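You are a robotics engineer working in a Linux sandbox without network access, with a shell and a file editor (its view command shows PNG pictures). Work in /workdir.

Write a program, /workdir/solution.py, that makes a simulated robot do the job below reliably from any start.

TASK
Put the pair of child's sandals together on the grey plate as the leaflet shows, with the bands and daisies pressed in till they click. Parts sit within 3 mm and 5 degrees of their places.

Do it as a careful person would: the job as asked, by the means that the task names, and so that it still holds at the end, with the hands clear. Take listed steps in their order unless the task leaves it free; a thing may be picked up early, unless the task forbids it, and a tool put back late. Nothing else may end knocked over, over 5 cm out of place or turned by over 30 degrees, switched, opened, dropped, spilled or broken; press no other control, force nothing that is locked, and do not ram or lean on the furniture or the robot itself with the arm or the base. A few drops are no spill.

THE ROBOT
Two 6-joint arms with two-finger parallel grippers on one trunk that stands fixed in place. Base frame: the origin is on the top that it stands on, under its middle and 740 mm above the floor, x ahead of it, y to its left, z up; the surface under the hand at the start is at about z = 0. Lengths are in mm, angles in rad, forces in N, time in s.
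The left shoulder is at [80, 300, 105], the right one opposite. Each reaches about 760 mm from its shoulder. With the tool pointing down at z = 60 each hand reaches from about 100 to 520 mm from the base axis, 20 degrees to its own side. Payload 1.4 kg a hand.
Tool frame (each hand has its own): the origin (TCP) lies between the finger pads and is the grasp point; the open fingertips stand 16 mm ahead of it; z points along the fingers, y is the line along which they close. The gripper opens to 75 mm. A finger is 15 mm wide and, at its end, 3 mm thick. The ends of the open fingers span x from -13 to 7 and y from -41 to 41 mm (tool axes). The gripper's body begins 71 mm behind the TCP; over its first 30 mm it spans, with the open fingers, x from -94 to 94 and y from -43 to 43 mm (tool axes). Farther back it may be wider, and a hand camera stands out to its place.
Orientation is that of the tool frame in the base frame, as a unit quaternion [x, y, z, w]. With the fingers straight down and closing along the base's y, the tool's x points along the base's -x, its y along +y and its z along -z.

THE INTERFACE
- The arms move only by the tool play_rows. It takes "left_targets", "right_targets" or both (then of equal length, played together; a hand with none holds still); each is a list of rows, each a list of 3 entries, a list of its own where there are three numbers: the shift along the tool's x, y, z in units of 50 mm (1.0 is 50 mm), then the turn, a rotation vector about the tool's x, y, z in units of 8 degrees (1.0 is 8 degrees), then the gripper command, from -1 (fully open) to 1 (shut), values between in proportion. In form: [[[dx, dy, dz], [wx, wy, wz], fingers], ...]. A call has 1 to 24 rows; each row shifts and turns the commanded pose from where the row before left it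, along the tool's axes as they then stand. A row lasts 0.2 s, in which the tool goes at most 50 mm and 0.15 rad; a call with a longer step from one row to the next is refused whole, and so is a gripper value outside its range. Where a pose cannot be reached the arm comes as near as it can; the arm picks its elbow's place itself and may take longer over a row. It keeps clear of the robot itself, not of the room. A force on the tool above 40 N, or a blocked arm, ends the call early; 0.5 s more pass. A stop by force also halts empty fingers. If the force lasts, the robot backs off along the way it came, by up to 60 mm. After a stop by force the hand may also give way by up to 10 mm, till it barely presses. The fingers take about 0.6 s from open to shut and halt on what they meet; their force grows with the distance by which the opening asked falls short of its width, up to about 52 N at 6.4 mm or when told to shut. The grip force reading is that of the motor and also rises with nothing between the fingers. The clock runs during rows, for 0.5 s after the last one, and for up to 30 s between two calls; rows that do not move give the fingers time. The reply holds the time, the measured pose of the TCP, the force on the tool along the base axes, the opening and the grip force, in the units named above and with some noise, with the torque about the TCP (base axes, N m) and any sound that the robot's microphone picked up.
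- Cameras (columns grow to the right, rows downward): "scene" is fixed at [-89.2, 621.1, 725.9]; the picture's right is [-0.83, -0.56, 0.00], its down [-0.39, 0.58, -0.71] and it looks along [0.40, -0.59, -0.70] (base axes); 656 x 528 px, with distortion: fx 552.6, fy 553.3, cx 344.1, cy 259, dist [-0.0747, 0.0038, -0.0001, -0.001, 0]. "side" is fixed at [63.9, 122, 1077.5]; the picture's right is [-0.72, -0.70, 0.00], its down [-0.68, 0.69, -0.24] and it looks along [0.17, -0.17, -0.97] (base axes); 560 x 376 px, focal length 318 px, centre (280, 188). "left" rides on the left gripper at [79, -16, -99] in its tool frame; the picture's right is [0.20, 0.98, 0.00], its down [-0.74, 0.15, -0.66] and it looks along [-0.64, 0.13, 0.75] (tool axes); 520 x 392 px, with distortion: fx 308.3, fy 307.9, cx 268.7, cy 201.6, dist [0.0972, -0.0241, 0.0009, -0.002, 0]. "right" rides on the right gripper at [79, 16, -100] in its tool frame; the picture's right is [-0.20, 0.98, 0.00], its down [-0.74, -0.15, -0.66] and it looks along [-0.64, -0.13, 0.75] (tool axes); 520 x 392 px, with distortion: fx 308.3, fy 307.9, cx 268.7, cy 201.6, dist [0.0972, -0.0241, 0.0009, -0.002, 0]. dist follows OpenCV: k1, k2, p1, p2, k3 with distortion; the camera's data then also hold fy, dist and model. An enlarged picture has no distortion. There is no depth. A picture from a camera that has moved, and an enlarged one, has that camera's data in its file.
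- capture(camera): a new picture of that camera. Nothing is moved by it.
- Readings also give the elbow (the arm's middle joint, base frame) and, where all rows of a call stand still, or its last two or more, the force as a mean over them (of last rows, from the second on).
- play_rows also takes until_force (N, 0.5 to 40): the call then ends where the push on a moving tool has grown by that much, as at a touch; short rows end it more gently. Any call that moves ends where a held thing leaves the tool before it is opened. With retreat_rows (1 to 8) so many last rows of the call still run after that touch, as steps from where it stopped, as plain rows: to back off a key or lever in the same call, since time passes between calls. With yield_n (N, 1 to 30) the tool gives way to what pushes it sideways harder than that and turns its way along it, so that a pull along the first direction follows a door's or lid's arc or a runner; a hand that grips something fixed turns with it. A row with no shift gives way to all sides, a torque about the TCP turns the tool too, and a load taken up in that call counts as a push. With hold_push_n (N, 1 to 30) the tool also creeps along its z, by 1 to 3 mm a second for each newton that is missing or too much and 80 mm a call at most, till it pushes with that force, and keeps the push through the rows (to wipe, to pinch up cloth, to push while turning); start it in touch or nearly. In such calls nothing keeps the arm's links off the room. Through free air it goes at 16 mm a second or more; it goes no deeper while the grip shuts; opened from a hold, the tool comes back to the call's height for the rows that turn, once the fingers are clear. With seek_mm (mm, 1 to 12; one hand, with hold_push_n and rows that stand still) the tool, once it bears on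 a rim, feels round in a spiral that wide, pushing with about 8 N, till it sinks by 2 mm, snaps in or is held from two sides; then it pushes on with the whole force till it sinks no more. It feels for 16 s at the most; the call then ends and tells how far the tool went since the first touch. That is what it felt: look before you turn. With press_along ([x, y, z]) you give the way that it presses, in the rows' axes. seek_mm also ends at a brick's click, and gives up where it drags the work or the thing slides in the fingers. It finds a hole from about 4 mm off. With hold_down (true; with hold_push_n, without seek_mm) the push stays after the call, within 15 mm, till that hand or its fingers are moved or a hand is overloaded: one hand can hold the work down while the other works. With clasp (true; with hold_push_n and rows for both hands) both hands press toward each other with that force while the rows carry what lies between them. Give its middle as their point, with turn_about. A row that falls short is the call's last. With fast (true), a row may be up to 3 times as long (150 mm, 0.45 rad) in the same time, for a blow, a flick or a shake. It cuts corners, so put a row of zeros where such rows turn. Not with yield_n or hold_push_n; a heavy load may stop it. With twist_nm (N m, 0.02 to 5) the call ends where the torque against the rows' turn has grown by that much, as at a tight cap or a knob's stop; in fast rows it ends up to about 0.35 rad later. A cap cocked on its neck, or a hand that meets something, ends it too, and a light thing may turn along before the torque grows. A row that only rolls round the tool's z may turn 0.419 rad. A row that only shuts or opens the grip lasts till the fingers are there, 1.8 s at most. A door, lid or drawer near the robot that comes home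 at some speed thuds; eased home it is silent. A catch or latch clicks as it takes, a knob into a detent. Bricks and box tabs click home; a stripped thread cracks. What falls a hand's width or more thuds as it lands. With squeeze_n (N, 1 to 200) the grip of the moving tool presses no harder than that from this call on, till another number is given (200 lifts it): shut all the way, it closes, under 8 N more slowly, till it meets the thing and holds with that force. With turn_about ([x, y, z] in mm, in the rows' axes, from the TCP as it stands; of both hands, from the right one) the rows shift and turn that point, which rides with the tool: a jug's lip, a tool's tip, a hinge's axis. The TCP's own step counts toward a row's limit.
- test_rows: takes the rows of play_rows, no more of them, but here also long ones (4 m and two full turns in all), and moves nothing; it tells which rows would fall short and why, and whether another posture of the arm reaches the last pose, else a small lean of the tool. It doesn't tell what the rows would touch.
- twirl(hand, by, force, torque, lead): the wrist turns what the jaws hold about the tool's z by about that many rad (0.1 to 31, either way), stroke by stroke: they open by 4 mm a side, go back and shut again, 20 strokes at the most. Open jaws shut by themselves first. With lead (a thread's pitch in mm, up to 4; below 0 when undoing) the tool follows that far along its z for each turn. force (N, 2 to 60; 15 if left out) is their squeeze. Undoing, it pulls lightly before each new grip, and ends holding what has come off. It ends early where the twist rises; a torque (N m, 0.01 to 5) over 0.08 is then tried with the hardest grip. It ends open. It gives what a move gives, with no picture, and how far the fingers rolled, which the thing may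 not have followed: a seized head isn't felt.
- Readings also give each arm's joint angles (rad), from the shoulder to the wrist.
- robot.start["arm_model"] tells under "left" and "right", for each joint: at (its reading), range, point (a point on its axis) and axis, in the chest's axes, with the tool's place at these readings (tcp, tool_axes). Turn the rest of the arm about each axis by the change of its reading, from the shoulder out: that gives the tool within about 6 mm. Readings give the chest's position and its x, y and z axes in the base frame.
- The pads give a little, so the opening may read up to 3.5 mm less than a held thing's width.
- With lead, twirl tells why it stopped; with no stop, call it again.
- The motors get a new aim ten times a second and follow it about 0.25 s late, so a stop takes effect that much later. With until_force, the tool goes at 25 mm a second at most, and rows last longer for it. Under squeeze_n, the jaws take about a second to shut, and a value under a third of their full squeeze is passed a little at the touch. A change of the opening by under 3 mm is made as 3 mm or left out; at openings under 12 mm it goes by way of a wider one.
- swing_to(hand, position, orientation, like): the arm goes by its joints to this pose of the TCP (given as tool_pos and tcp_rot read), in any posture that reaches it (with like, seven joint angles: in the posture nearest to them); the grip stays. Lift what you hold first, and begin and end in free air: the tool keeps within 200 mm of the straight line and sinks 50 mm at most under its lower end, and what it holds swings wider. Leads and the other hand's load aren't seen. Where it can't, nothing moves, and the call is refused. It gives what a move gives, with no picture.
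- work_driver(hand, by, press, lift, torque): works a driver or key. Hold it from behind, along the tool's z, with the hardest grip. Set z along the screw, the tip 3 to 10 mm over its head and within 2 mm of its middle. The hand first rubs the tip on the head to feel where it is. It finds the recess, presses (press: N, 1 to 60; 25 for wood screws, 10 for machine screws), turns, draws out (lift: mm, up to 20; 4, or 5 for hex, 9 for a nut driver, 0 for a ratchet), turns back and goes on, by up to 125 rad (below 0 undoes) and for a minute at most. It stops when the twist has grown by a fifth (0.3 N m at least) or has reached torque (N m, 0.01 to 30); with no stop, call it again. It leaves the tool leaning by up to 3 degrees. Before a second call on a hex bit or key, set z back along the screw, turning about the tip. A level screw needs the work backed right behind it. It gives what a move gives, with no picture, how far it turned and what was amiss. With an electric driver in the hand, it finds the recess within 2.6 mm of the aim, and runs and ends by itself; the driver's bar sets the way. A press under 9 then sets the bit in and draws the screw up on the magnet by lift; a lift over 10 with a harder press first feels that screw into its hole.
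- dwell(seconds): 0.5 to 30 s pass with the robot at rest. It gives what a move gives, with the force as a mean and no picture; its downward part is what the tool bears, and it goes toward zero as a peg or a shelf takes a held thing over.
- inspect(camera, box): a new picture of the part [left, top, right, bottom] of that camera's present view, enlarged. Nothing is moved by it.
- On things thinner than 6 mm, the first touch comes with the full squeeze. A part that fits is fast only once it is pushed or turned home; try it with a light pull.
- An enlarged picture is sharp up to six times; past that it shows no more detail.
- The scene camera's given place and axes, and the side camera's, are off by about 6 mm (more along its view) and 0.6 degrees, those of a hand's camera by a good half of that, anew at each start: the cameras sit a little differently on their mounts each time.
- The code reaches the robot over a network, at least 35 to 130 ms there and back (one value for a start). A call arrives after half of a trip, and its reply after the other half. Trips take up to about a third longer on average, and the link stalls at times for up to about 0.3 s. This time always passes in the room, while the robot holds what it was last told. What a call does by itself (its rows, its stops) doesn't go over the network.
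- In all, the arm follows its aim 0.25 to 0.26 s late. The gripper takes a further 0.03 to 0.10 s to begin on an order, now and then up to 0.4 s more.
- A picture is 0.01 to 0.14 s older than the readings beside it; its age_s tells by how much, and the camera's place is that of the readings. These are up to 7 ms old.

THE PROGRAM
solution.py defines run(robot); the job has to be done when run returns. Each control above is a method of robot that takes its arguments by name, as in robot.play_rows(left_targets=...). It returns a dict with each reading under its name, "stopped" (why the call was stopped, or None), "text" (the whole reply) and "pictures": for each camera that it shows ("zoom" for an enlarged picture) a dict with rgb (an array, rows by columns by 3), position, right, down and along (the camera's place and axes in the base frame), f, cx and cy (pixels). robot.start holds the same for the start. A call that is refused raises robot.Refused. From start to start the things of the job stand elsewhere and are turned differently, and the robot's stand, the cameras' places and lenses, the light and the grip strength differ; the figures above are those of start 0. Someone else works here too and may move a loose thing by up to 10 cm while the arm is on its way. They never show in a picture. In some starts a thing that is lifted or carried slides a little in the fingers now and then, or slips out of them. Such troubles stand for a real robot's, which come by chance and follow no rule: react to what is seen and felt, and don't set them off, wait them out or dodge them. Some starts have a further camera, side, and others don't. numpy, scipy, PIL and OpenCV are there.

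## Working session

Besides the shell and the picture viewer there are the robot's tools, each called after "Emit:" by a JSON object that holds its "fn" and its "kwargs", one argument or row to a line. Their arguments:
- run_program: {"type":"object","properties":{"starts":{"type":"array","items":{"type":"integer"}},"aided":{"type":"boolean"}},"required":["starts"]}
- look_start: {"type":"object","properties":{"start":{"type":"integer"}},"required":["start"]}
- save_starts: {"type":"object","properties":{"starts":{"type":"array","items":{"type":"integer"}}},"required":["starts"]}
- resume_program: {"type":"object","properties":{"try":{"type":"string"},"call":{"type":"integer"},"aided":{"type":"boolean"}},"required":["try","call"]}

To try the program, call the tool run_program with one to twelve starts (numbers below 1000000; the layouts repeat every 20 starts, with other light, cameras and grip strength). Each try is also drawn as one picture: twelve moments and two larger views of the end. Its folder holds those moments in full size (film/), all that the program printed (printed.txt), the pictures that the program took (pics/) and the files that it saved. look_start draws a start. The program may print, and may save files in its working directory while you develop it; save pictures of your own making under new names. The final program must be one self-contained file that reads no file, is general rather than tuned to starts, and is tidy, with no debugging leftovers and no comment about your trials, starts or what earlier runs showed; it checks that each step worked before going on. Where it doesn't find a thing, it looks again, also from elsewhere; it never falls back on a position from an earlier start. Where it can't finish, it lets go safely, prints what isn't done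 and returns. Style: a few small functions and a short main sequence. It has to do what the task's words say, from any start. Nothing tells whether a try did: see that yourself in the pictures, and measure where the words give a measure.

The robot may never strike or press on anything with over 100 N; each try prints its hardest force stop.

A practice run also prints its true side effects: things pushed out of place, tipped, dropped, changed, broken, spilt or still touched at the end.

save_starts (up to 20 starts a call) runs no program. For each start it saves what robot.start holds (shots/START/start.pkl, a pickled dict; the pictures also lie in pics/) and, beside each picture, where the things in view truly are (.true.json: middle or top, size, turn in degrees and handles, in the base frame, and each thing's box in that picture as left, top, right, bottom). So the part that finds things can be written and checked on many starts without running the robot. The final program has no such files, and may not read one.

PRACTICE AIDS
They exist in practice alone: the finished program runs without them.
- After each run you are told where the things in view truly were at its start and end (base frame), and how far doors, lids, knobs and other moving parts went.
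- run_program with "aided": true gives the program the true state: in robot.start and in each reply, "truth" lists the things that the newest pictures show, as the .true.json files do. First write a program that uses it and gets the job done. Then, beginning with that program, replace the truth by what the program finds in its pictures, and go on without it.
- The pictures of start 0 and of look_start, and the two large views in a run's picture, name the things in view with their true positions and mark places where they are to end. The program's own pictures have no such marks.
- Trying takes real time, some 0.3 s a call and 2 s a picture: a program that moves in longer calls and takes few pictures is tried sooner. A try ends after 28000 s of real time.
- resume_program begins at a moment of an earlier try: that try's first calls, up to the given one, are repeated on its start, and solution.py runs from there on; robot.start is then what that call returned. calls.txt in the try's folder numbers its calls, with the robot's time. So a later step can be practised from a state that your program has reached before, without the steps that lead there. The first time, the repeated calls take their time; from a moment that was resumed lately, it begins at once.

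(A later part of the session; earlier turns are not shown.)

View /workdir/runs/050_start95/film.png

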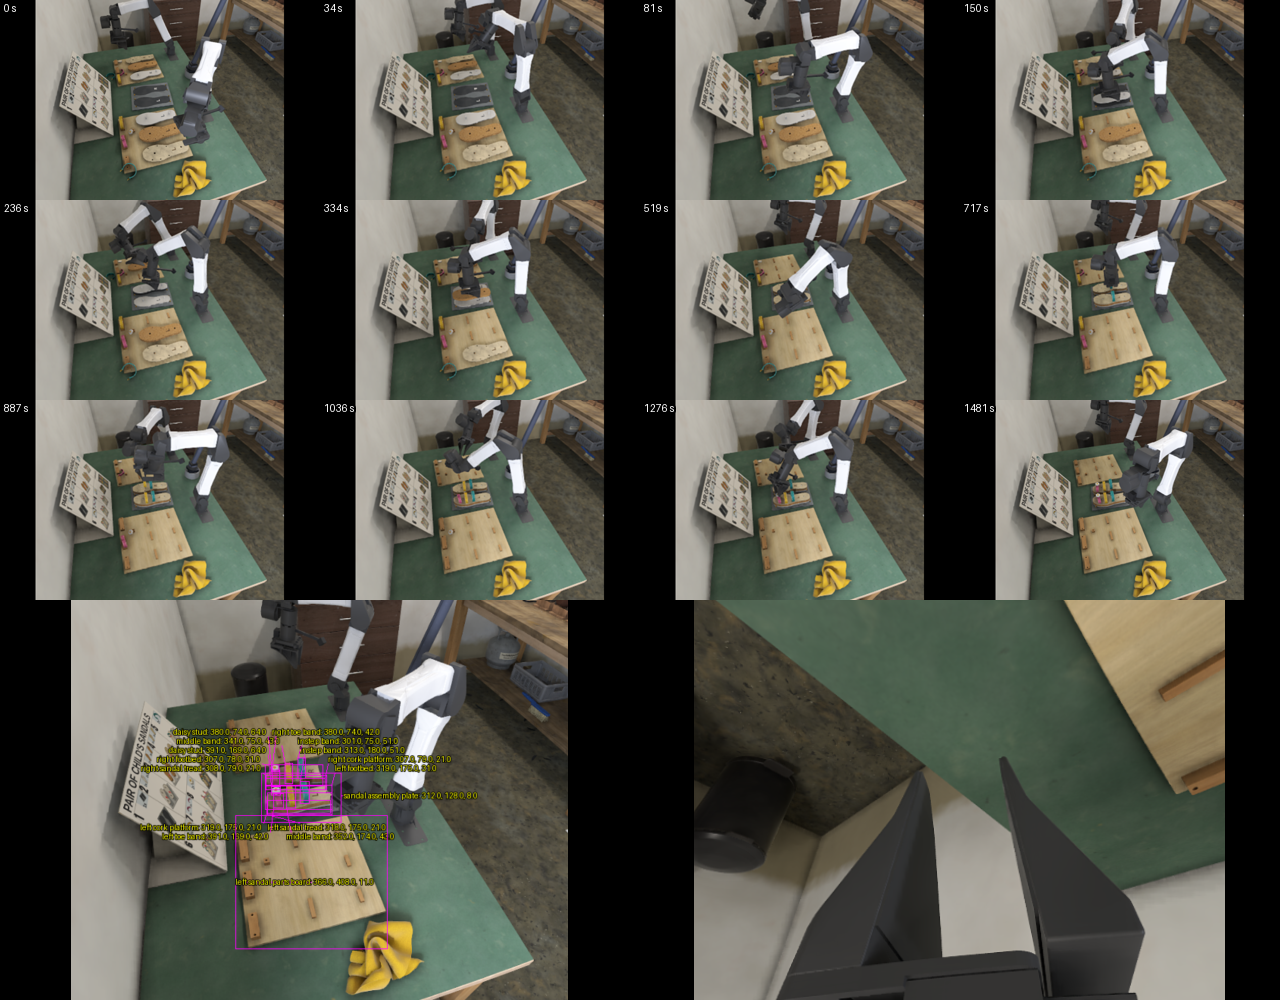

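```bash
cd /workdir; grep -n "checkpoint\|press \|put down\|hand over" runs/050_start95/printed.txt | cut -c1-170; cat mo.py; sed -n 1,60p dev/tail.py | cut -c1-220
```

```text
2:== checkpoint 87 (0, 'tread', 'left') t=96
21:== checkpoint 126 (1, 'tread', 'right') t=162
78:[230] put down [ 303.  -28.    9.   -0.    0. -101.]
108:== checkpoint 294 (2, 'cork', 'left') t=306
132:== checkpoint 340 (3, 'cork', 'right') t=352
157:== checkpoint 390 (4, 'footbed', 'left') t=404
176:== checkpoint 431 (5, 'footbed', 'right') t=454
206:== checkpoint 492 (6, 'instep', 'left') t=510
214:[511] hand over [ -0.02 -10.65  43.9 ] 16.0 [396.  79. 200.  71.  -5. -83.]
245:[584] press left [ 0.3  -0.24  1.  ] 10.1 20 stopped in row 13 snap [ 0.02  1.66 -2.3  -0.51 -0.94 -0.05] [-3.0, 1.3, 3.7]
248:== checkpoint 586 (7, 'instep', 'right') t=625
256:[605] hand over [  0.02 -10.65  43.9 ] 16.0 [389.  68. 156.  26. -42. -54.]
286:[672] press left [ 0.28 -0.23  1.  ] 9.8 20 stopped in row 13 snap [-1.05  0.11 -2.64 -0.21 -0.61 -0.19] [-3.9, 3.2, 1.7]
289:== checkpoint 674 (8, 'middle', 'left') t=732
296:[689] hand over [ 0.07 20.01 26.6 ] 16.0 [ 223.  -51.  217.  -54.  -99. -105.]
304:[711] hand over [ 0.   0.  30.8] 16.0 [274.  38. 209. -80.  55.  75.]
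331:[778] press left [ 0.31 -0.22  1.  ] 9.4 20 stopped in row 11 snap [ 0.45  0.04 -2.36 -0.62 -0.73  0.08] [-5.0, 1.6, 2.7]
334:== checkpoint 780 (9, 'middle', 'right') t=854
364:[845] press left [ 0.3  -0.33  1.  ] 10.7 20 stopped in row 16 snap [-0.42  0.84 -1.93 -1.41 -1.15  0.12] [-3.3, 2.2, 1.9]
367:== checkpoint 847 (10, 'toe', 'left') t=929
396:[904] press left [ 0.28 -0.18  1.  ] 6.6 20 stopped in row 13 snap [-0.23  0.04 -2.08 -0.94 -0.68  0.07] [-4.7, 1.2, 3.1]
399:== checkpoint 906 (11, 'toe', 'right') t=990
408:[927] hand over [ 2.18 16.82 18.9 ] 16.0 [ 347.  -89.  125.   -9. -109.  -37.]
414:[947] hand over [-1.14 -8.8  20.98] 16.0 [336.   3. 145.  35. -36.  -6.]
441:[1015] press left [ 0.31 -0.31  1.  ] 7.8 20 stopped in row 17 snap [ 0.08  2.07 -1.85 -0.48 -1.26  0.23] [-3.8, 2.5, 1.5]
444:== checkpoint 1017 (12, 'daisy', 'left') t=1117
536:[1254] press left [ 0.31 -0.21  1.  ] 0.0 20 stopped in row 14 snap [-1.37  0.33 -1.93 -0.49 -1.2  -0.04] [-4.9, 1.0, 3.1]
539:== checkpoint 1256 (13, 'daisy', 'right') t=1396
566:[1321] press left [ 0.27 -0.27  1.  ] 0.0 20 stopped in row 17 snap [-1.43  0.58 -2.71 -1.09 -1.32 -0.2 ] [-4.9, 2.9, 1.9]
import cv2,numpy as np,sys
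run=sys.argv[1];I=[cv2.imread(f'/workdir/runs/{run}/r{int(n):03d}.jpg') for n in sys.argv[2:]]
T=[]
for n,i in zip(sys.argv[2:],I):
    for k in range(i.shape[1]//520):
        t=i[:,520*k:520*k+520].copy();cv2.putText(t,n,(5,20),0,.7,(0,255,255),2);T.append(t)
c=4 if len(T)>6 else 3 if len(T) in(3,5) else 2
T+=[T[0]*0]*(-len(T)%c)
cv2.imwrite('/workdir/pics/m.png',np.vstack([np.hstack(T[i:i+c]) for i in range(0,len(T),c)]))


import pickle, time, os
np.set_printoptions(precision=2, suppress=True, linewidth=170)
DOWN=np.diag([-1.,1,-1,1])
def pose(x,y,z,yaw=0,pitch=0,roll=0):
    return shift(x,y,z)@turn('z',np.radians(yaw))@turn('y',-np.radians(pitch))@DOWN@turn('z',np.radians(roll))
def mmdeg(T): return six(T)*[1,1,1,57.3,57.3,57.3]
def werr(A,B): return np.r_[A[:3,3]-B[:3,3],np.degrees(Rotation.from_matrix(A[:3,:3]@B[:3,:3].T).as_rotvec())]
def overlay(view,bodies=(),sightings=(),scale=1,grip=False):
    im=cv2.resize(np.clip(view.rgb,0,255).astype(np.uint8),None,fx=scale,fy=scale,interpolation=cv2.INTER_CUBIC)
    def dot(p,c,r=0): cv2.circle(im,tuple(int(round(v)) for v in (p+.5)*scale-.5),r,c,-1)
    masks=[(view.draw(b.shape,view.relative(b)),(255,0,0)) for b in bodies if view.sees(b)]+([(view.grippers(),(0,255,255))] if grip else [])
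    for m,c in masks:
        for k in cv2.findContours(m,cv2.RETR_LIST,cv2.CHAIN_APPROX_NONE)[0]:
            for p in k[:,0]: dot(p,c)
    for s in sightings:
        if s.view is view:
            for p,m in zip(s.uv,s.misses()): dot(p,(0,0,255) if abs(m)<1 else (255,0,255),1)
    return im
def tile(ims,cols):
    ims=list(ims); ims+= [ims[0]*0]*(-len(ims)%cols); return np.vstack([np.hstack(ims[i:i+cols]) for i in range(0,len(ims),cols)])
def dump(name,im): cv2.imwrite(name+'.jpg',np.clip(im,0,255).astype(np.uint8)[...,::-1])
import io,types,sys
class _P(pickle.Pickler):
    def persistent_id(self,o):
        if isinstance(o,type) and o.__module__==Rig.__module__: return 'class:'+o.__name__
        if o is not None and o is getattr(self,'robot',0): return 'robot:'
        if type(o) is Shape:
            for k,v in getattr(self,'shapes',{}).items():
                if v is o: return 'shape:'+repr(k)
    def reducer_override(self,o):
        if type(o).__module__==Rig.__module__ and not isinstance(o,(type,types.FunctionType)) and hasattr(o,'__dict__') and not isinstance(o,Exception):
            d=dict(o.__dict__)
            d.pop('boards',None)
            if isinstance(o,View): d['maps']={};d['rgb']=(o.rgb*.85+.5).clip(0,255).astype(np.uint8)
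            return object.__new__,(type(o),),d
        return NotImplemented
class _U(pickle.Unpickler):
    def persistent_load(self,i): return globals()[i[6:]] if i.startswith('class:') else all_shapes()[eval(i[6:])] if i.startswith('shape:') else self.robot
all_shapes=functools.cache(make_shapes)
def store(name,obj,robot=object(),shapes={}):
    with open(name,'wb') as f: p=_P(f);p.robot=robot;p.shapes=shapes;p.dump(obj)
def fetch(name,robot=None):
    with open(name,'rb') as f: u=_U(f);u.robot=robot;o=u.load()
    import gc
    for v in gc.get_objects():
        if type(v) is View: v.rgb=v.rgb.astype(np.float32)/np.float32(.85 if v.rgb.dtype==np.uint8 else 1)
    return o
DEBUG=False
```

```bash
cd /workdir; sed -n 157,247p runs/050_start95/printed.txt | grep "refine\|check" | cut -c1-175;  sed -n 289,398p runs/050_start95/printed.txt | grep "footbed\|check" | sed 's/refine \([0-9]*\) .*| footbed/\1 fb/' | cut -c1-90; python mo.py 050_start95 8 41 50 204 207 218
```

```text
== checkpoint 390 (4, 'footbed', 'left') t=404
[398]  refine 60 footbed 0.95/229 [-1.9, 1.7, 0.0, 0.1, 0.2, 0.3]
[401]  refine 61 footbed 0.90/184 [-0.0, -0.1, -0.1, 0.1, 0.1, -0.0]
[408]  refine 62 footbed 0.95/124 [-0.4, -0.5, 1.0, -0.0, -0.2, -0.5]
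[415]  refine 63 footbed 0.90/375 [-0.5, -0.7, -0.1, -0.1, 0.4, 0.1] | cork 0.73/48 [-0.0, -0.4, -0.5, -0.2, 0.1, 0.4] | cork 0.77/112  | plate 0.85/14 
[419]  refine 64 footbed 0.95/350 [-0.0, 0.1, -0.0, -0.0, 0.0, 0.1] | cork 0.92/32 [0.2, 0.2, 0.1, 0.0, -0.0, 0.0] | cork 0.74/96  | plate 0.85/14 
[423]  refine 65 footbed 0.97/354 [0.2, -0.3, 0.1, -0.1, -0.1, 0.0] | cork 0.50/0 [-0.1, -0.2, -0.4, 0.1, -0.0, -0.0] | cork 0.74/96  | plate 0.89/21 
[428]  refine 66 footbed 0.98/352 [-0.1, 0.4, -0.2, 0.1, 0.2, 0.0] | cork 0.50/0 [-0.2, -0.1, -0.0, 0.0, -0.0, -0.0] | cork 0.74/96  | plate 0.89/22 
[433]  refine 67 footbed 0.99/480 [0.4, 0.0, 0.4, 0.4, -0.2, -0.4] | cork 0.50/0 [0.3, 0.5, 0.8, 0.1, -0.0, -0.0] | cork 0.74/96  | plate 0.92/32 
== checkpoint 431 (5, 'footbed', 'right') t=454
[439]  refine 68 footbed 0.93/184 [-1.0, -1.1, -0.1, -0.1, -0.0, -0.2]
[442]  refine 69 footbed 0.89/176 [-0.3, 0.1, -0.2, -0.1, 0.1, -0.0]
[449]  refine 70 footbed 0.86/121 [2.1, 1.0, 0.5, -1.4, -0.1, 1.1]
[456]  refine 71 footbed 0.90/286 [-1.8, 0.7, 1.4, 1.6, -0.0, 0.1] | footbed 0.97/187 [-0.5, 0.1, 0.0, 0.2, 0.2, -0.2] | cork 0.94/48  | plate 0.85/19 
[460]  refine 72 footbed 0.98/315 [0.3, -0.3, -0.1, 0.0, 0.0, -0.0] | footbed 0.97/193 [0.1, 0.3, -0.0, 0.1, 0.0, -0.0] | cork 0.92/32  | plate 0.89/22 
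[464]  refine 73 footbed 0.97/296 [0.3, -0.3, -0.1, -0.1, 0.0, -0.0] | footbed 0.97/203 [-0.3, 0.0, -0.0, -0.0, 0.1, -0.0] | cork 0.50/0  | plate 0.90/25 
[469]  refine 74 footbed 0.98/301 [0.8, -0.1, 0.4, 0.1, -0.1, -0.2] | footbed 0.98/209 [0.1, 0.1, -0.2, -0.0, -0.1, -0.0] | cork 0.50/0  | plate 0.92/33 
[473]  refine 75 footbed 0.97/313 [-0.0, -0.3, -0.4, -0.0, 0.1, 0.0] | footbed 0.97/190 [0.3, 0.1, 0.4, 0.1, -0.1, -0.0] | cork 0.50/0  | plate 0.90/24 
[477]  refine 76 footbed 0.98/300 [-0.4, 0.5, 0.2, 0.1, 0.0, 0.0] | footbed 0.97/201 [-0.1, -0.1, -0.1, 0.0, 0.0, -0.0] | cork 0.50/0  | plate 0.90/32 
[489]  refine 77 footbed 0.97/298 [-0.7, 0.9, 0.7, 0.1, 0.0, 0.1] | footbed 0.97/211 [-0.1, 0.4, -1.0, 0.0, 0.1, 0.0] | cork 0.50/0  | plate 0.92/33 
[494]  refine 78 footbed 0.99/418 [0.0, -0.3, -0.6, -0.2, -0.3, 0.4] | footbed 0.98/179 [-0.1, -0.6, 0.9, -0.1, -0.1, -0.0] | cork 0.50/0  | plate 0.93/39 
== checkpoint 492 (6, 'instep', 'left') t=510
[500]  refine 79 instep 0.90/148 [-0.3, 1.1, 0.2, 0.7, -0.9, -0.1]
[503]  refine 80 instep 0.90/139 [0.3, -0.3, -0.2, 0.0, 0.4, 0.0]
[511]  refine 81 instep 0.88/110 [-4.4, -1.9, 1.0, 1.8, 2.2, 7.7]
[518]  refine 82 instep 0.91/211 [0.6, 0.5, -1.3, 0.1, 0.2, 0.2]
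[522]  refine 83 instep 0.83/186 [0.0, 0.4, 0.6, 0.0, 0.1, 0.2]
[533]  refine 84 instep 0.89/177 [-1.1, 0.4, 1.1, -0.1, -0.6, -0.6]
[542]  refine 85 instep 0.87/156 [-2.2, 0.6, 1.3, 0.2, 0.5, 0.1] | footbed 0.99/270 [0.2, -0.7, -0.4, -0.3, -0.0, 0.3]
[546]  refine 86 instep 0.90/151 [0.6, -0.8, -1.0, -0.3, 0.4, -0.3] | footbed 0.97/355 [0.0, 0.2, 0.0, 0.1, -0.1, 0.1]
[550]  refine 87 instep 0.88/147 [0.7, -0.8, -0.8, -0.1, -0.0, -0.1] | footbed 0.96/341 [-0.2, -0.2, 0.1, -0.1, 0.0, -0.0]
[562]  refine 88 instep 0.85/145 [-1.2, 0.7, 0.1, -0.0, -0.2, 0.3] | footbed 0.96/337 [-0.3, -0.2, -0.5, -0.0, 0.1, 0.1]
[566]  refine 89 instep 0.88/145 [-0.2, 0.5, 0.9, -0.0, 0.0, -0.0] | footbed 0.89/296 [-0.3, 0.2, -0.5, 0.0, 0.1, 0.0]
[571]  refine 90 instep 0.82/210 [0.2, -1.0, 0.7, -0.3, 0.0, -0.1] | footbed 0.99/347 [0.2, -0.1, 0.5, 0.0, 0.0, -0.0]
[578]  refine 91 instep 0.90/117 [0.7, 0.1, 0.4, 0.2, -0.1, -0.3] | footbed 0.81/108 [0.7, -0.3, -0.2, -0.1, -0.2, -0.3]
[581]  refine 92 instep 0.91/119 [0.3, 0.6, -0.3, 0.1, 0.1, 0.2] | footbed 0.89/165 [0.5, 0.7, 0.0, -0.0, 0.0, 0.2]
[587]  refine 93 instep 0.92/116 [0.1, 0.2, -1.0, 0.1, -0.1, -0.1] | footbed 0.91/161 [-0.2, -0.2, 0.2, 0.1, -0.0, -0.2]
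== checkpoint 674 (8, 'middle', 'left') t=732
[744]  118 fb 0.99/341 [0.1, -1.1, 0.2, 0.2, -0.2, 0.1] | instep 0.84/180 
[748]  119 fb 0.98/248 [0.5, -0.2, -0.2, 0.0, 0.0, 0.1] | instep 0.85/129 
[752]  120 fb 0.99/212 [-0.1, -0.1, 0.0, 0.0, 0.0, 0.1] | instep 0.78/109 
[758]  121 fb 0.98/195 [-0.4, 0.2, -0.2, -0.0, 0.0, 0.1] | instep 0.77/99 
[761]  122 fb 0.98/191 [0.3, -0.4, -0.1, -0.1, -0.0, -0.1] | instep 0.76/96 
[766]  123 fb 0.97/222 [-0.2, 0.3, 0.4, -0.0, 0.1, -0.1] | instep 0.84/167 
[772]  124 fb 0.94/74 [0.2, 0.0, 0.3, -0.1, -0.1, 0.1] | instep 0.84/104 
[775]  125 fb 0.73/90 [0.2, 0.7, -0.3, -0.1, 0.1, 0.0] | instep 0.82/106 
[781]  126 fb 0.83/83 [-0.2, -0.6, -0.1, 0.1, 0.0, -0.1] | instep 0.82/104 
== checkpoint 780 (9, 'middle', 'right') t=854
[808]  130 fb 0.97/187 [-0.0, -0.3, 0.5, 0.3, 0.0, -0.4] | instep 0.78/183 
[812]  131 fb 0.97/205 [-0.1, 0.1, -0.5, 0.1, 0.1, -0.1] | instep 0.79/190 
[816]  132 fb 0.95/169 [-0.3, -0.1, 0.4, -0.0, 0.0, 0.0] | instep 0.79/206 
[824]  133 fb 0.94/177 [-0.4, 0.4, -0.1, 0.0, 0.0, 0.1] | instep 0.78/204 
[828]  134 fb 0.91/178 [-0.5, 0.8, -0.4, -0.0, -0.0, 0.1] | instep 0.77/209 
[833]  135 fb 0.94/210 [1.1, -0.9, 1.2, -0.0, -0.1, -0.0] | instep 0.80/215 
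[839]  136 fb 0.76/75 [0.1, -0.2, -0.5, 0.0, 0.0, 0.0] | instep 0.82/107 
[842]  137 fb 0.88/122 [0.3, 0.8, -0.4, -0.2, 0.0, 0.2] | instep 0.82/104 
[848]  138 fb 0.82/105 [-0.1, 0.1, 0.3, 0.0, 0.1, 0.1] | instep 0.81/106 
== checkpoint 847 (10, 'toe', 'left') t=929
[869]  142 fb 0.97/119 [-0.5, -1.1, 0.5, -0.1, -0.0, -0.2] | instep 0.75/141  | middle 0.8
[873]  143 fb 0.96/76 [-0.3, 0.3, -0.0, -0.1, 0.0, -0.1] | instep 0.76/141  | middle 0.88/
[877]  144 fb 0.95/71 [0.3, -0.2, 0.0, -0.1, -0.1, -0.0] | instep 0.76/141  | middle 0.88/
[883]  145 fb 0.81/44 [0.4, 0.2, -0.3, 0.2, -0.1, -0.0] | instep 0.74/127  | middle 0.87/2
[887]  146 fb 0.70/43 [-0.2, 0.2, -0.5, -0.0, 0.1, 0.1] | instep 0.75/122  | middle 0.88/2
[892]  147 fb 0.96/62 [-0.2, 0.3, 0.8, -0.0, -0.1, 0.1] | instep 0.74/131  | middle 0.88/2
[898]  148 fb 0.79/38 [1.0, 0.3, 0.3, 0.0, -0.1, 0.3] | instep 0.50/0  | middle 0.95/102 
[901]  149 fb 0.73/40 [-0.1, 0.0, -0.2, -0.1, 0.0, 0.1] | instep 0.36/1  | middle 0.95/109
[907]  150 fb 0.75/38 [-0.0, 0.0, -0.2, 0.0, -0.0, -0.2] | instep 0.50/3  | middle 0.97/10
```

View /workdir/pics/m.png

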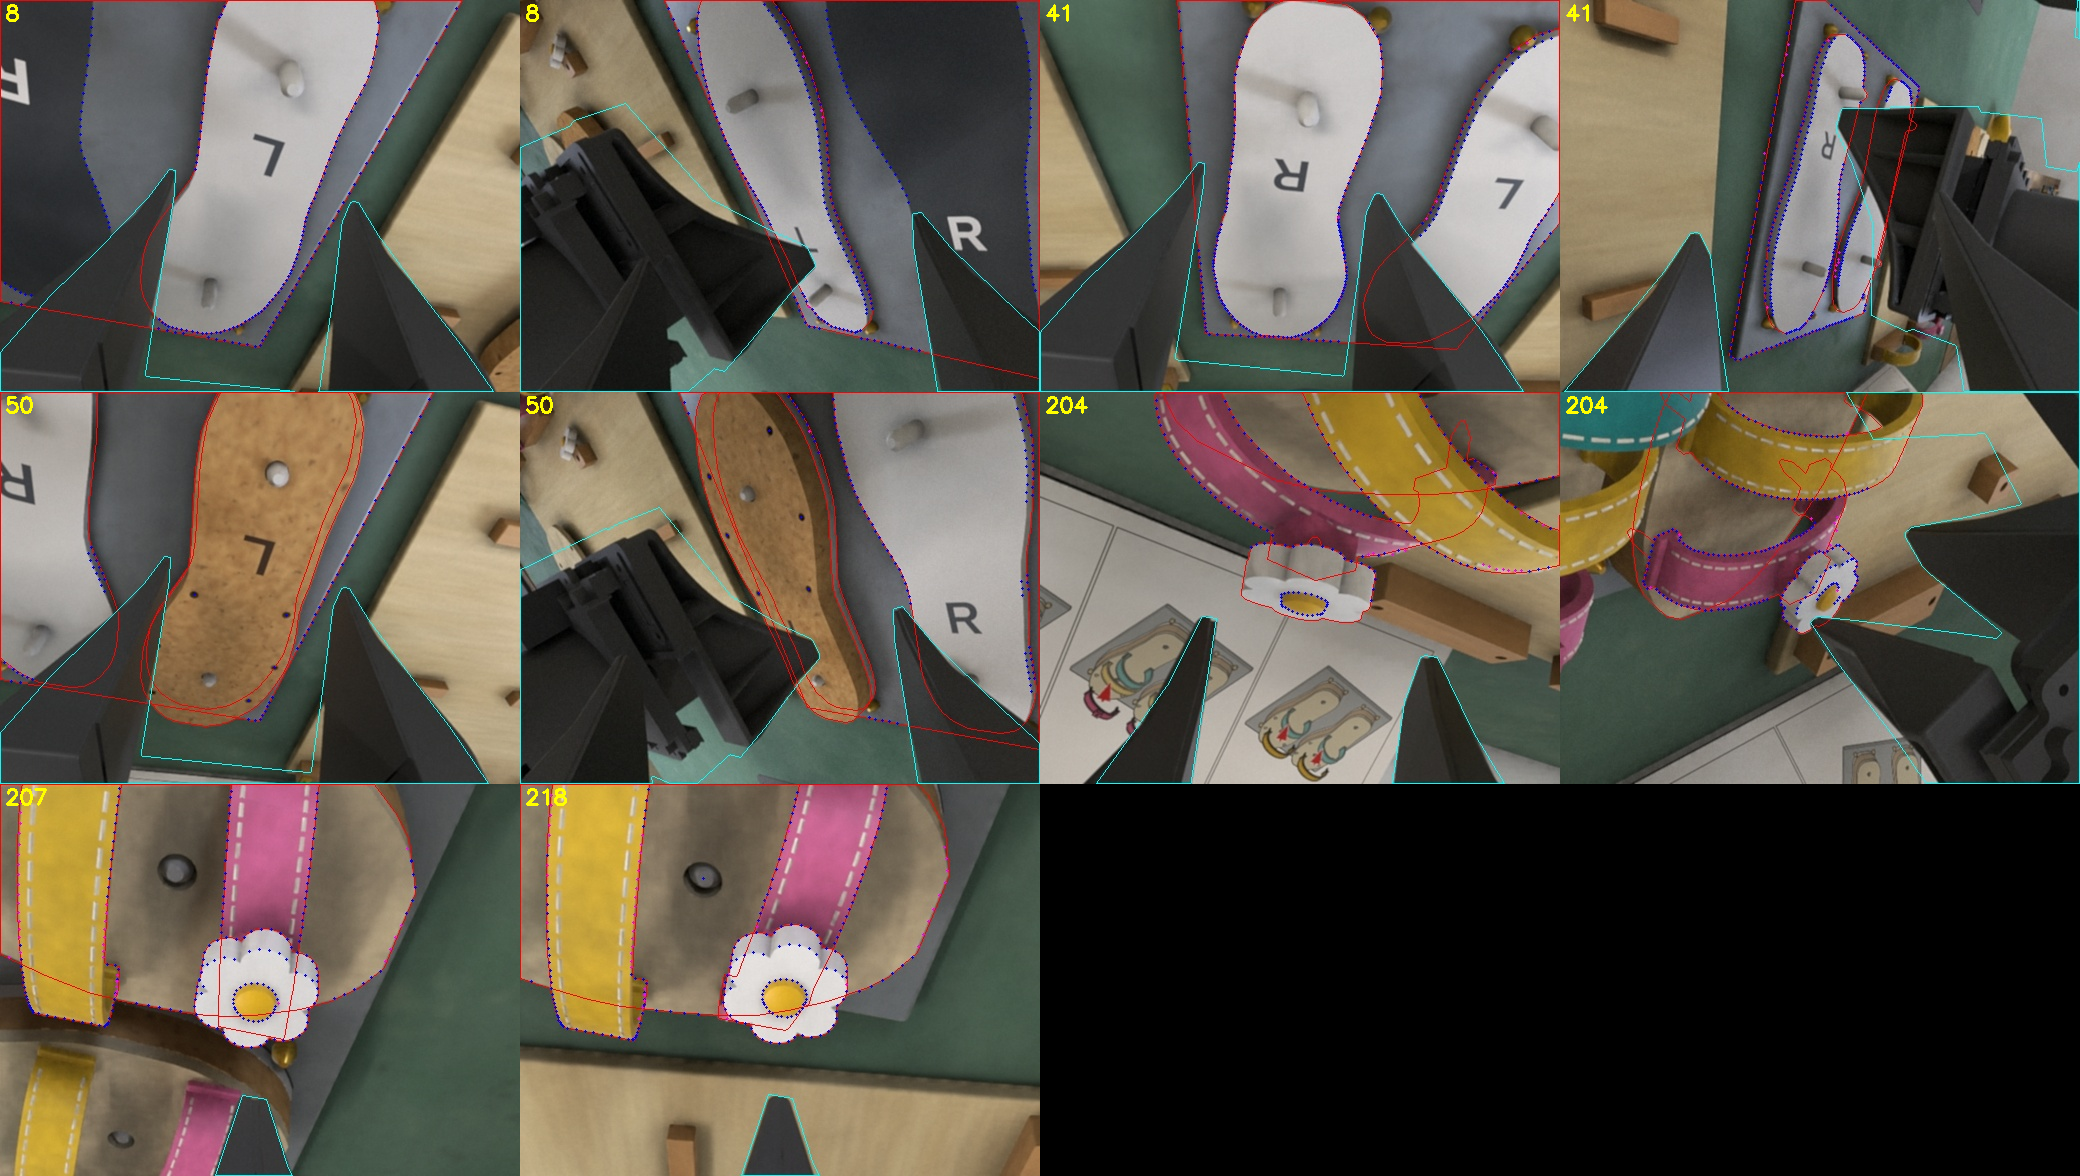

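```bash
cd /workdir; cat dev/devrun.py | cut -c1-200; cp solution.py /tmp/sol_050.py; printf 'def run(robot):\n    pass\n' > solution.py
```

```text
import json,traceback
LOG=dict(n=0,pic=0,last=0,verbose=1)
def dbg(*a):
    print(f"[{LOG['n']}]",*a)
    if a[0]=='TROUBLE': LOG['troubles']=LOG.get('troubles',0)+1
def dbg_miss(p): dbg('   miss',mmdeg(inv(p.goal()@p.turned)@p.hands.pose_of(p.body)).round(1),round(p.miss()[0],1))
def dbg_way(side,way):
    if not way or len(way)>1: dbg('way',side,way and len(way))
def dbg_text(r):
    t=[l for l in r['text'].split('\n') if not any(l.startswith(k) for k in ('left','right','chest','clock'))]
    dbg('TEXT',t,{k:v for k,v in r.items() if not k.startswith(('left','right','chest','clock','text','pictures','truth','stopped'))})
def dbg_refine(views,bodies,before,S):
    LOG['pic']+=1
    dbg(' refine',LOG['pic'],' | '.join('%s %.2f/%d %s'%(b.kind,*support(S,b),np.round(werr(b.origin(views[0].postures),T),1).tolist() if i<2 else '') for i,(b,T) in enumerate(zip(bodies,before))))
    dump('r%03d'%LOG['pic'],tile([cv2.resize(overlay(v,bodies,S,grip=True),(520,392),interpolation=cv2.INTER_AREA) for v in views],len(views)))
TRUTH={}
def dbg_record(hands,views,body,beneath,sure):
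    store('s%03d.pkl'%(LOG['pic']+1),(hands.scene,views,body,list(beneath),sure,list(TRUTH.values())),None,hands.scene.shapes)
class Counted:
    def __init__(s,r): s.r=r;s.start=r.start;s.Refused=r.Refused
    def __getattr__(s,k):
        def f(**kw):
            LOG['n']+=1
            if k not in('capture','inspect'): LOG['last']=LOG['n']
            r=getattr(s.r,k)(**kw)
            if r.get('pictures'): TRUTH.update({t['name']+str(np.sign(t['centre'][1]) if 0 else i if ('band' in t['name'] or 'daisy' in t['name']) else ''):t for i,t in enumerate(r.get('truth') or [])
            else: TRUTH.clear()
            if r.get('heard') or r.get('stopped'): LOG.setdefault('events',[]).append((LOG['n'],r.get('heard'),r.get('stopped')))
            if r.get('heard'): dbg('HEARD',r['heard'])
            return r
        return f
def checkpoint(hands,tag):
    store(f"cp{LOG['last']}.pkl",hands,hands.rig.robot,hands.scene.shapes);print('== checkpoint',LOG['last'],tag,'t=%.0f'%hands.rig.reply['clock'])
def begin(robot):
    robot=Counted(robot);cfg=json.load(open('/workdir/dev/cfg.json'))
    if cfg.get('cp') and robot.start['clock']>1:
        hands=fetch('/workdir/runs/%s/cp%d.pkl'%tuple(cfg['cp']),robot);LOG['n']=LOG['last']=cfg['cp'][1];hands.rig.__dict__.setdefault('lag',dict.fromkeys(SIDE,np.zeros(6)));hands.rig.__dict__.setdef
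        shapes=hands.scene.shapes=make_shapes()
        for k,b in hands.scene.bodies.items(): b.shape=shapes[k if k[1] else k[0]];b.local=getattr(b,'local',np.eye(4))
    else:
        rig=Rig(robot);hands=Hands(rig,survey(rig))
    return hands,cfg
def dbg_error(e):
    if 'hands' in LOG and type(e) is not Enough: store('t%d.pkl'%LOG['n'],LOG['hands'],LOG['hands'].rig.robot,LOG['hands'].scene.shapes)
    if type(e) not in (Trouble,Enough): traceback.print_exc(file=sys.stdout,limit=-3);LOG['errors']=LOG.get('errors',0)+1
class Enough(Exception): pass
def dbg_part(p):
    LOG['hands']=p.hands;n=sum(b.pose is p.plate.pose for b in p.scene.others(p.plate))
    checkpoint(p.hands,(n,p.body.kind,p.body.side))
    if n>=LOG['cfg'].get('last',14): raise Enough('enough')
real_run,real_survey,real_order,real_Rig=run,survey,in_order,Rig
def run(robot):
    global survey,in_order
    robot=Counted(robot);cfg=LOG['cfg']=json.load(open('/workdir/dev/cfg.json'))
    if cfg.get('cp') and robot.start['clock']>1:
        hands,_=begin(robot.r)
        try:
            for p in real_order(hands):
                if p.body.pose is not p.plate.pose: dbg_part(p);p.assemble()
        except Exception as e: dbg_error(e);print('STOPPED',e)
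        withdraw(hands)
    else: real_run(robot)
    print('.'+' '*1450)
    print('clicks',LOG['hands'].rig.clicks,'troubles',LOG.get('troubles',0),'errors',LOG.get('errors',0),'heard',[(n,h) for n,h,_ in LOG.get('events',[]) if h and h!='snap'])
```

Emit:
{"fn": "resume_program", "kwargs": {
  "try": "050_start95",
  "call": 1017
}}

```text
start 95: the program ran to its end; ended at 1117 s after 0 calls; force stops 0; side effects: none; picture: runs/051_start95/film.png
truly, at the start (base frame, mm): sandal assembly plate middle [312.0, 128.0, 8.0], turned -95.0 degrees; left sandal tread middle [323.0, 307.0, 29.0], turned 0.0 degrees; left cork platform middle [323.0, 407.0, 23.0], turned 0.0 degrees; left footbed middle [323.0, 507.0, 19.0], turned 0.0 degrees; right sandal tread middle [306.0, -66.0, 29.0], turned 2.0 degrees; right cork platform middle [310.0, -166.0, 23.0], turned 2.0 degrees; right footbed middle [314.0, -266.0, 19.0], turned 2.0 degrees; instep band middle [497.0, 557.0, 20.0], turned 102.0 degrees; middle band middle [501.0, 303.0, 32.0], turned 0.0 degrees; left toe band middle [501.0, 413.0, 31.0], turned 0.0 degrees; daisy stud middle [462.0, 364.0, 17.0], turned -68.0 degrees; instep band middle [539.0, -123.0, 8.0], turned -160.0 degrees; middle band middle [483.0, -54.0, 32.0], turned 2.0 degrees; right toe band middle [465.0, -134.0, 16.0], turned -100.0 degrees; daisy stud middle [461.0, -274.0, 15.0], turned 96.0 degrees; duster middle [264.0, 655.0, 19.0], its own corners [[333.0, 700.0, 1.0], [312.0, 626.0, 18.0], [174.0, 604.0, 1.0], [177.0, 686.0, 11.0]], 24% lying open
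truly, at the end (base frame, mm): sandal assembly plate middle [312.0, 128.0, 8.0], turned -95.0 degrees; left sandal tread middle [315.0, 177.0, 21.0], turned -5.0 degrees; left cork platform middle [315.0, 177.0, 21.0], turned -5.0 degrees; left footbed middle [315.0, 177.0, 31.0], turned -5.0 degrees; right sandal tread middle [307.0, 78.0, 21.0], turned -6.0 degrees; right cork platform middle [307.0, 78.0, 21.0], turned -6.0 degrees; right footbed middle [307.0, 78.0, 31.0], turned -6.0 degrees; instep band middle [309.0, 181.0, 51.0], turned 175.0 degrees; middle band middle [348.0, 174.0, 43.0], turned 175.0 degrees; left toe band middle [387.0, 169.0, 42.0], turned -5.0 degrees; daisy stud middle [464.0, 365.0, 17.0], turned -64.0 degrees; instep band middle [300.0, 75.0, 51.0], turned -6.0 degrees; middle band middle [340.0, 75.0, 43.0], turned -6.0 degrees; right toe band middle [379.0, 73.0, 42.0], turned 174.0 degrees; daisy stud middle [461.0, -274.0, 15.0], turned 96.0 degrees; right sandal parts board middle [352.0, -164.0, 11.0], turned -88.0 degrees
```

```bash
cd /workdir; cp /tmp/sol_050.py solution.py; sed -n 444,475p runs/050_start95/printed.txt | grep "miss\| in " | cut -c1-150; python mo.py 050_start95 174 175 180 195 198 203
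```

```text
[1030] closed in [ 0.36  0.11 -0.17 -0.   -0.13  0.02] None
[1042]    miss [-3.3 -1.7 28.9  0.   0.6 -0.4] 3.8
[1046]    miss [-2.7 -1.7 14.4  2.1 -0.6  0.2] 3.0
[1050]    miss [ 0.  -0.8 10.1  0.4 -0.4  0.2] 0.8
[1052]    miss [-0.5  1.2  8.1  0.2  0.1  0.2] 1.3
[1054]    miss [ 1.4  0.2 10.7 -0.2 -0.2  0.1] 1.4
[1056]    miss [-1.3  0.5  7.9  0.1  0.2 -0. ] 1.4
[1060] in None None
[1060]    miss [ 1.3  0.6  0.2  0.7 -1.  -0. ] 1.5
[1080]    miss [-1.3 -2.4 29.1  0.2  3.   0.3] 2.9
[1084]    miss [-1.9 -0.5 14.4 -0.5  1.3  0. ] 2.1
[1088]    miss [-0.4 -0.9  9.6  0.6  0.4  0. ] 0.9
[1091] in stopped in row 3  None
[1091]    miss [ 1.3  1.6  1.1  0.5 -0.5 -0.3] 2.1
```

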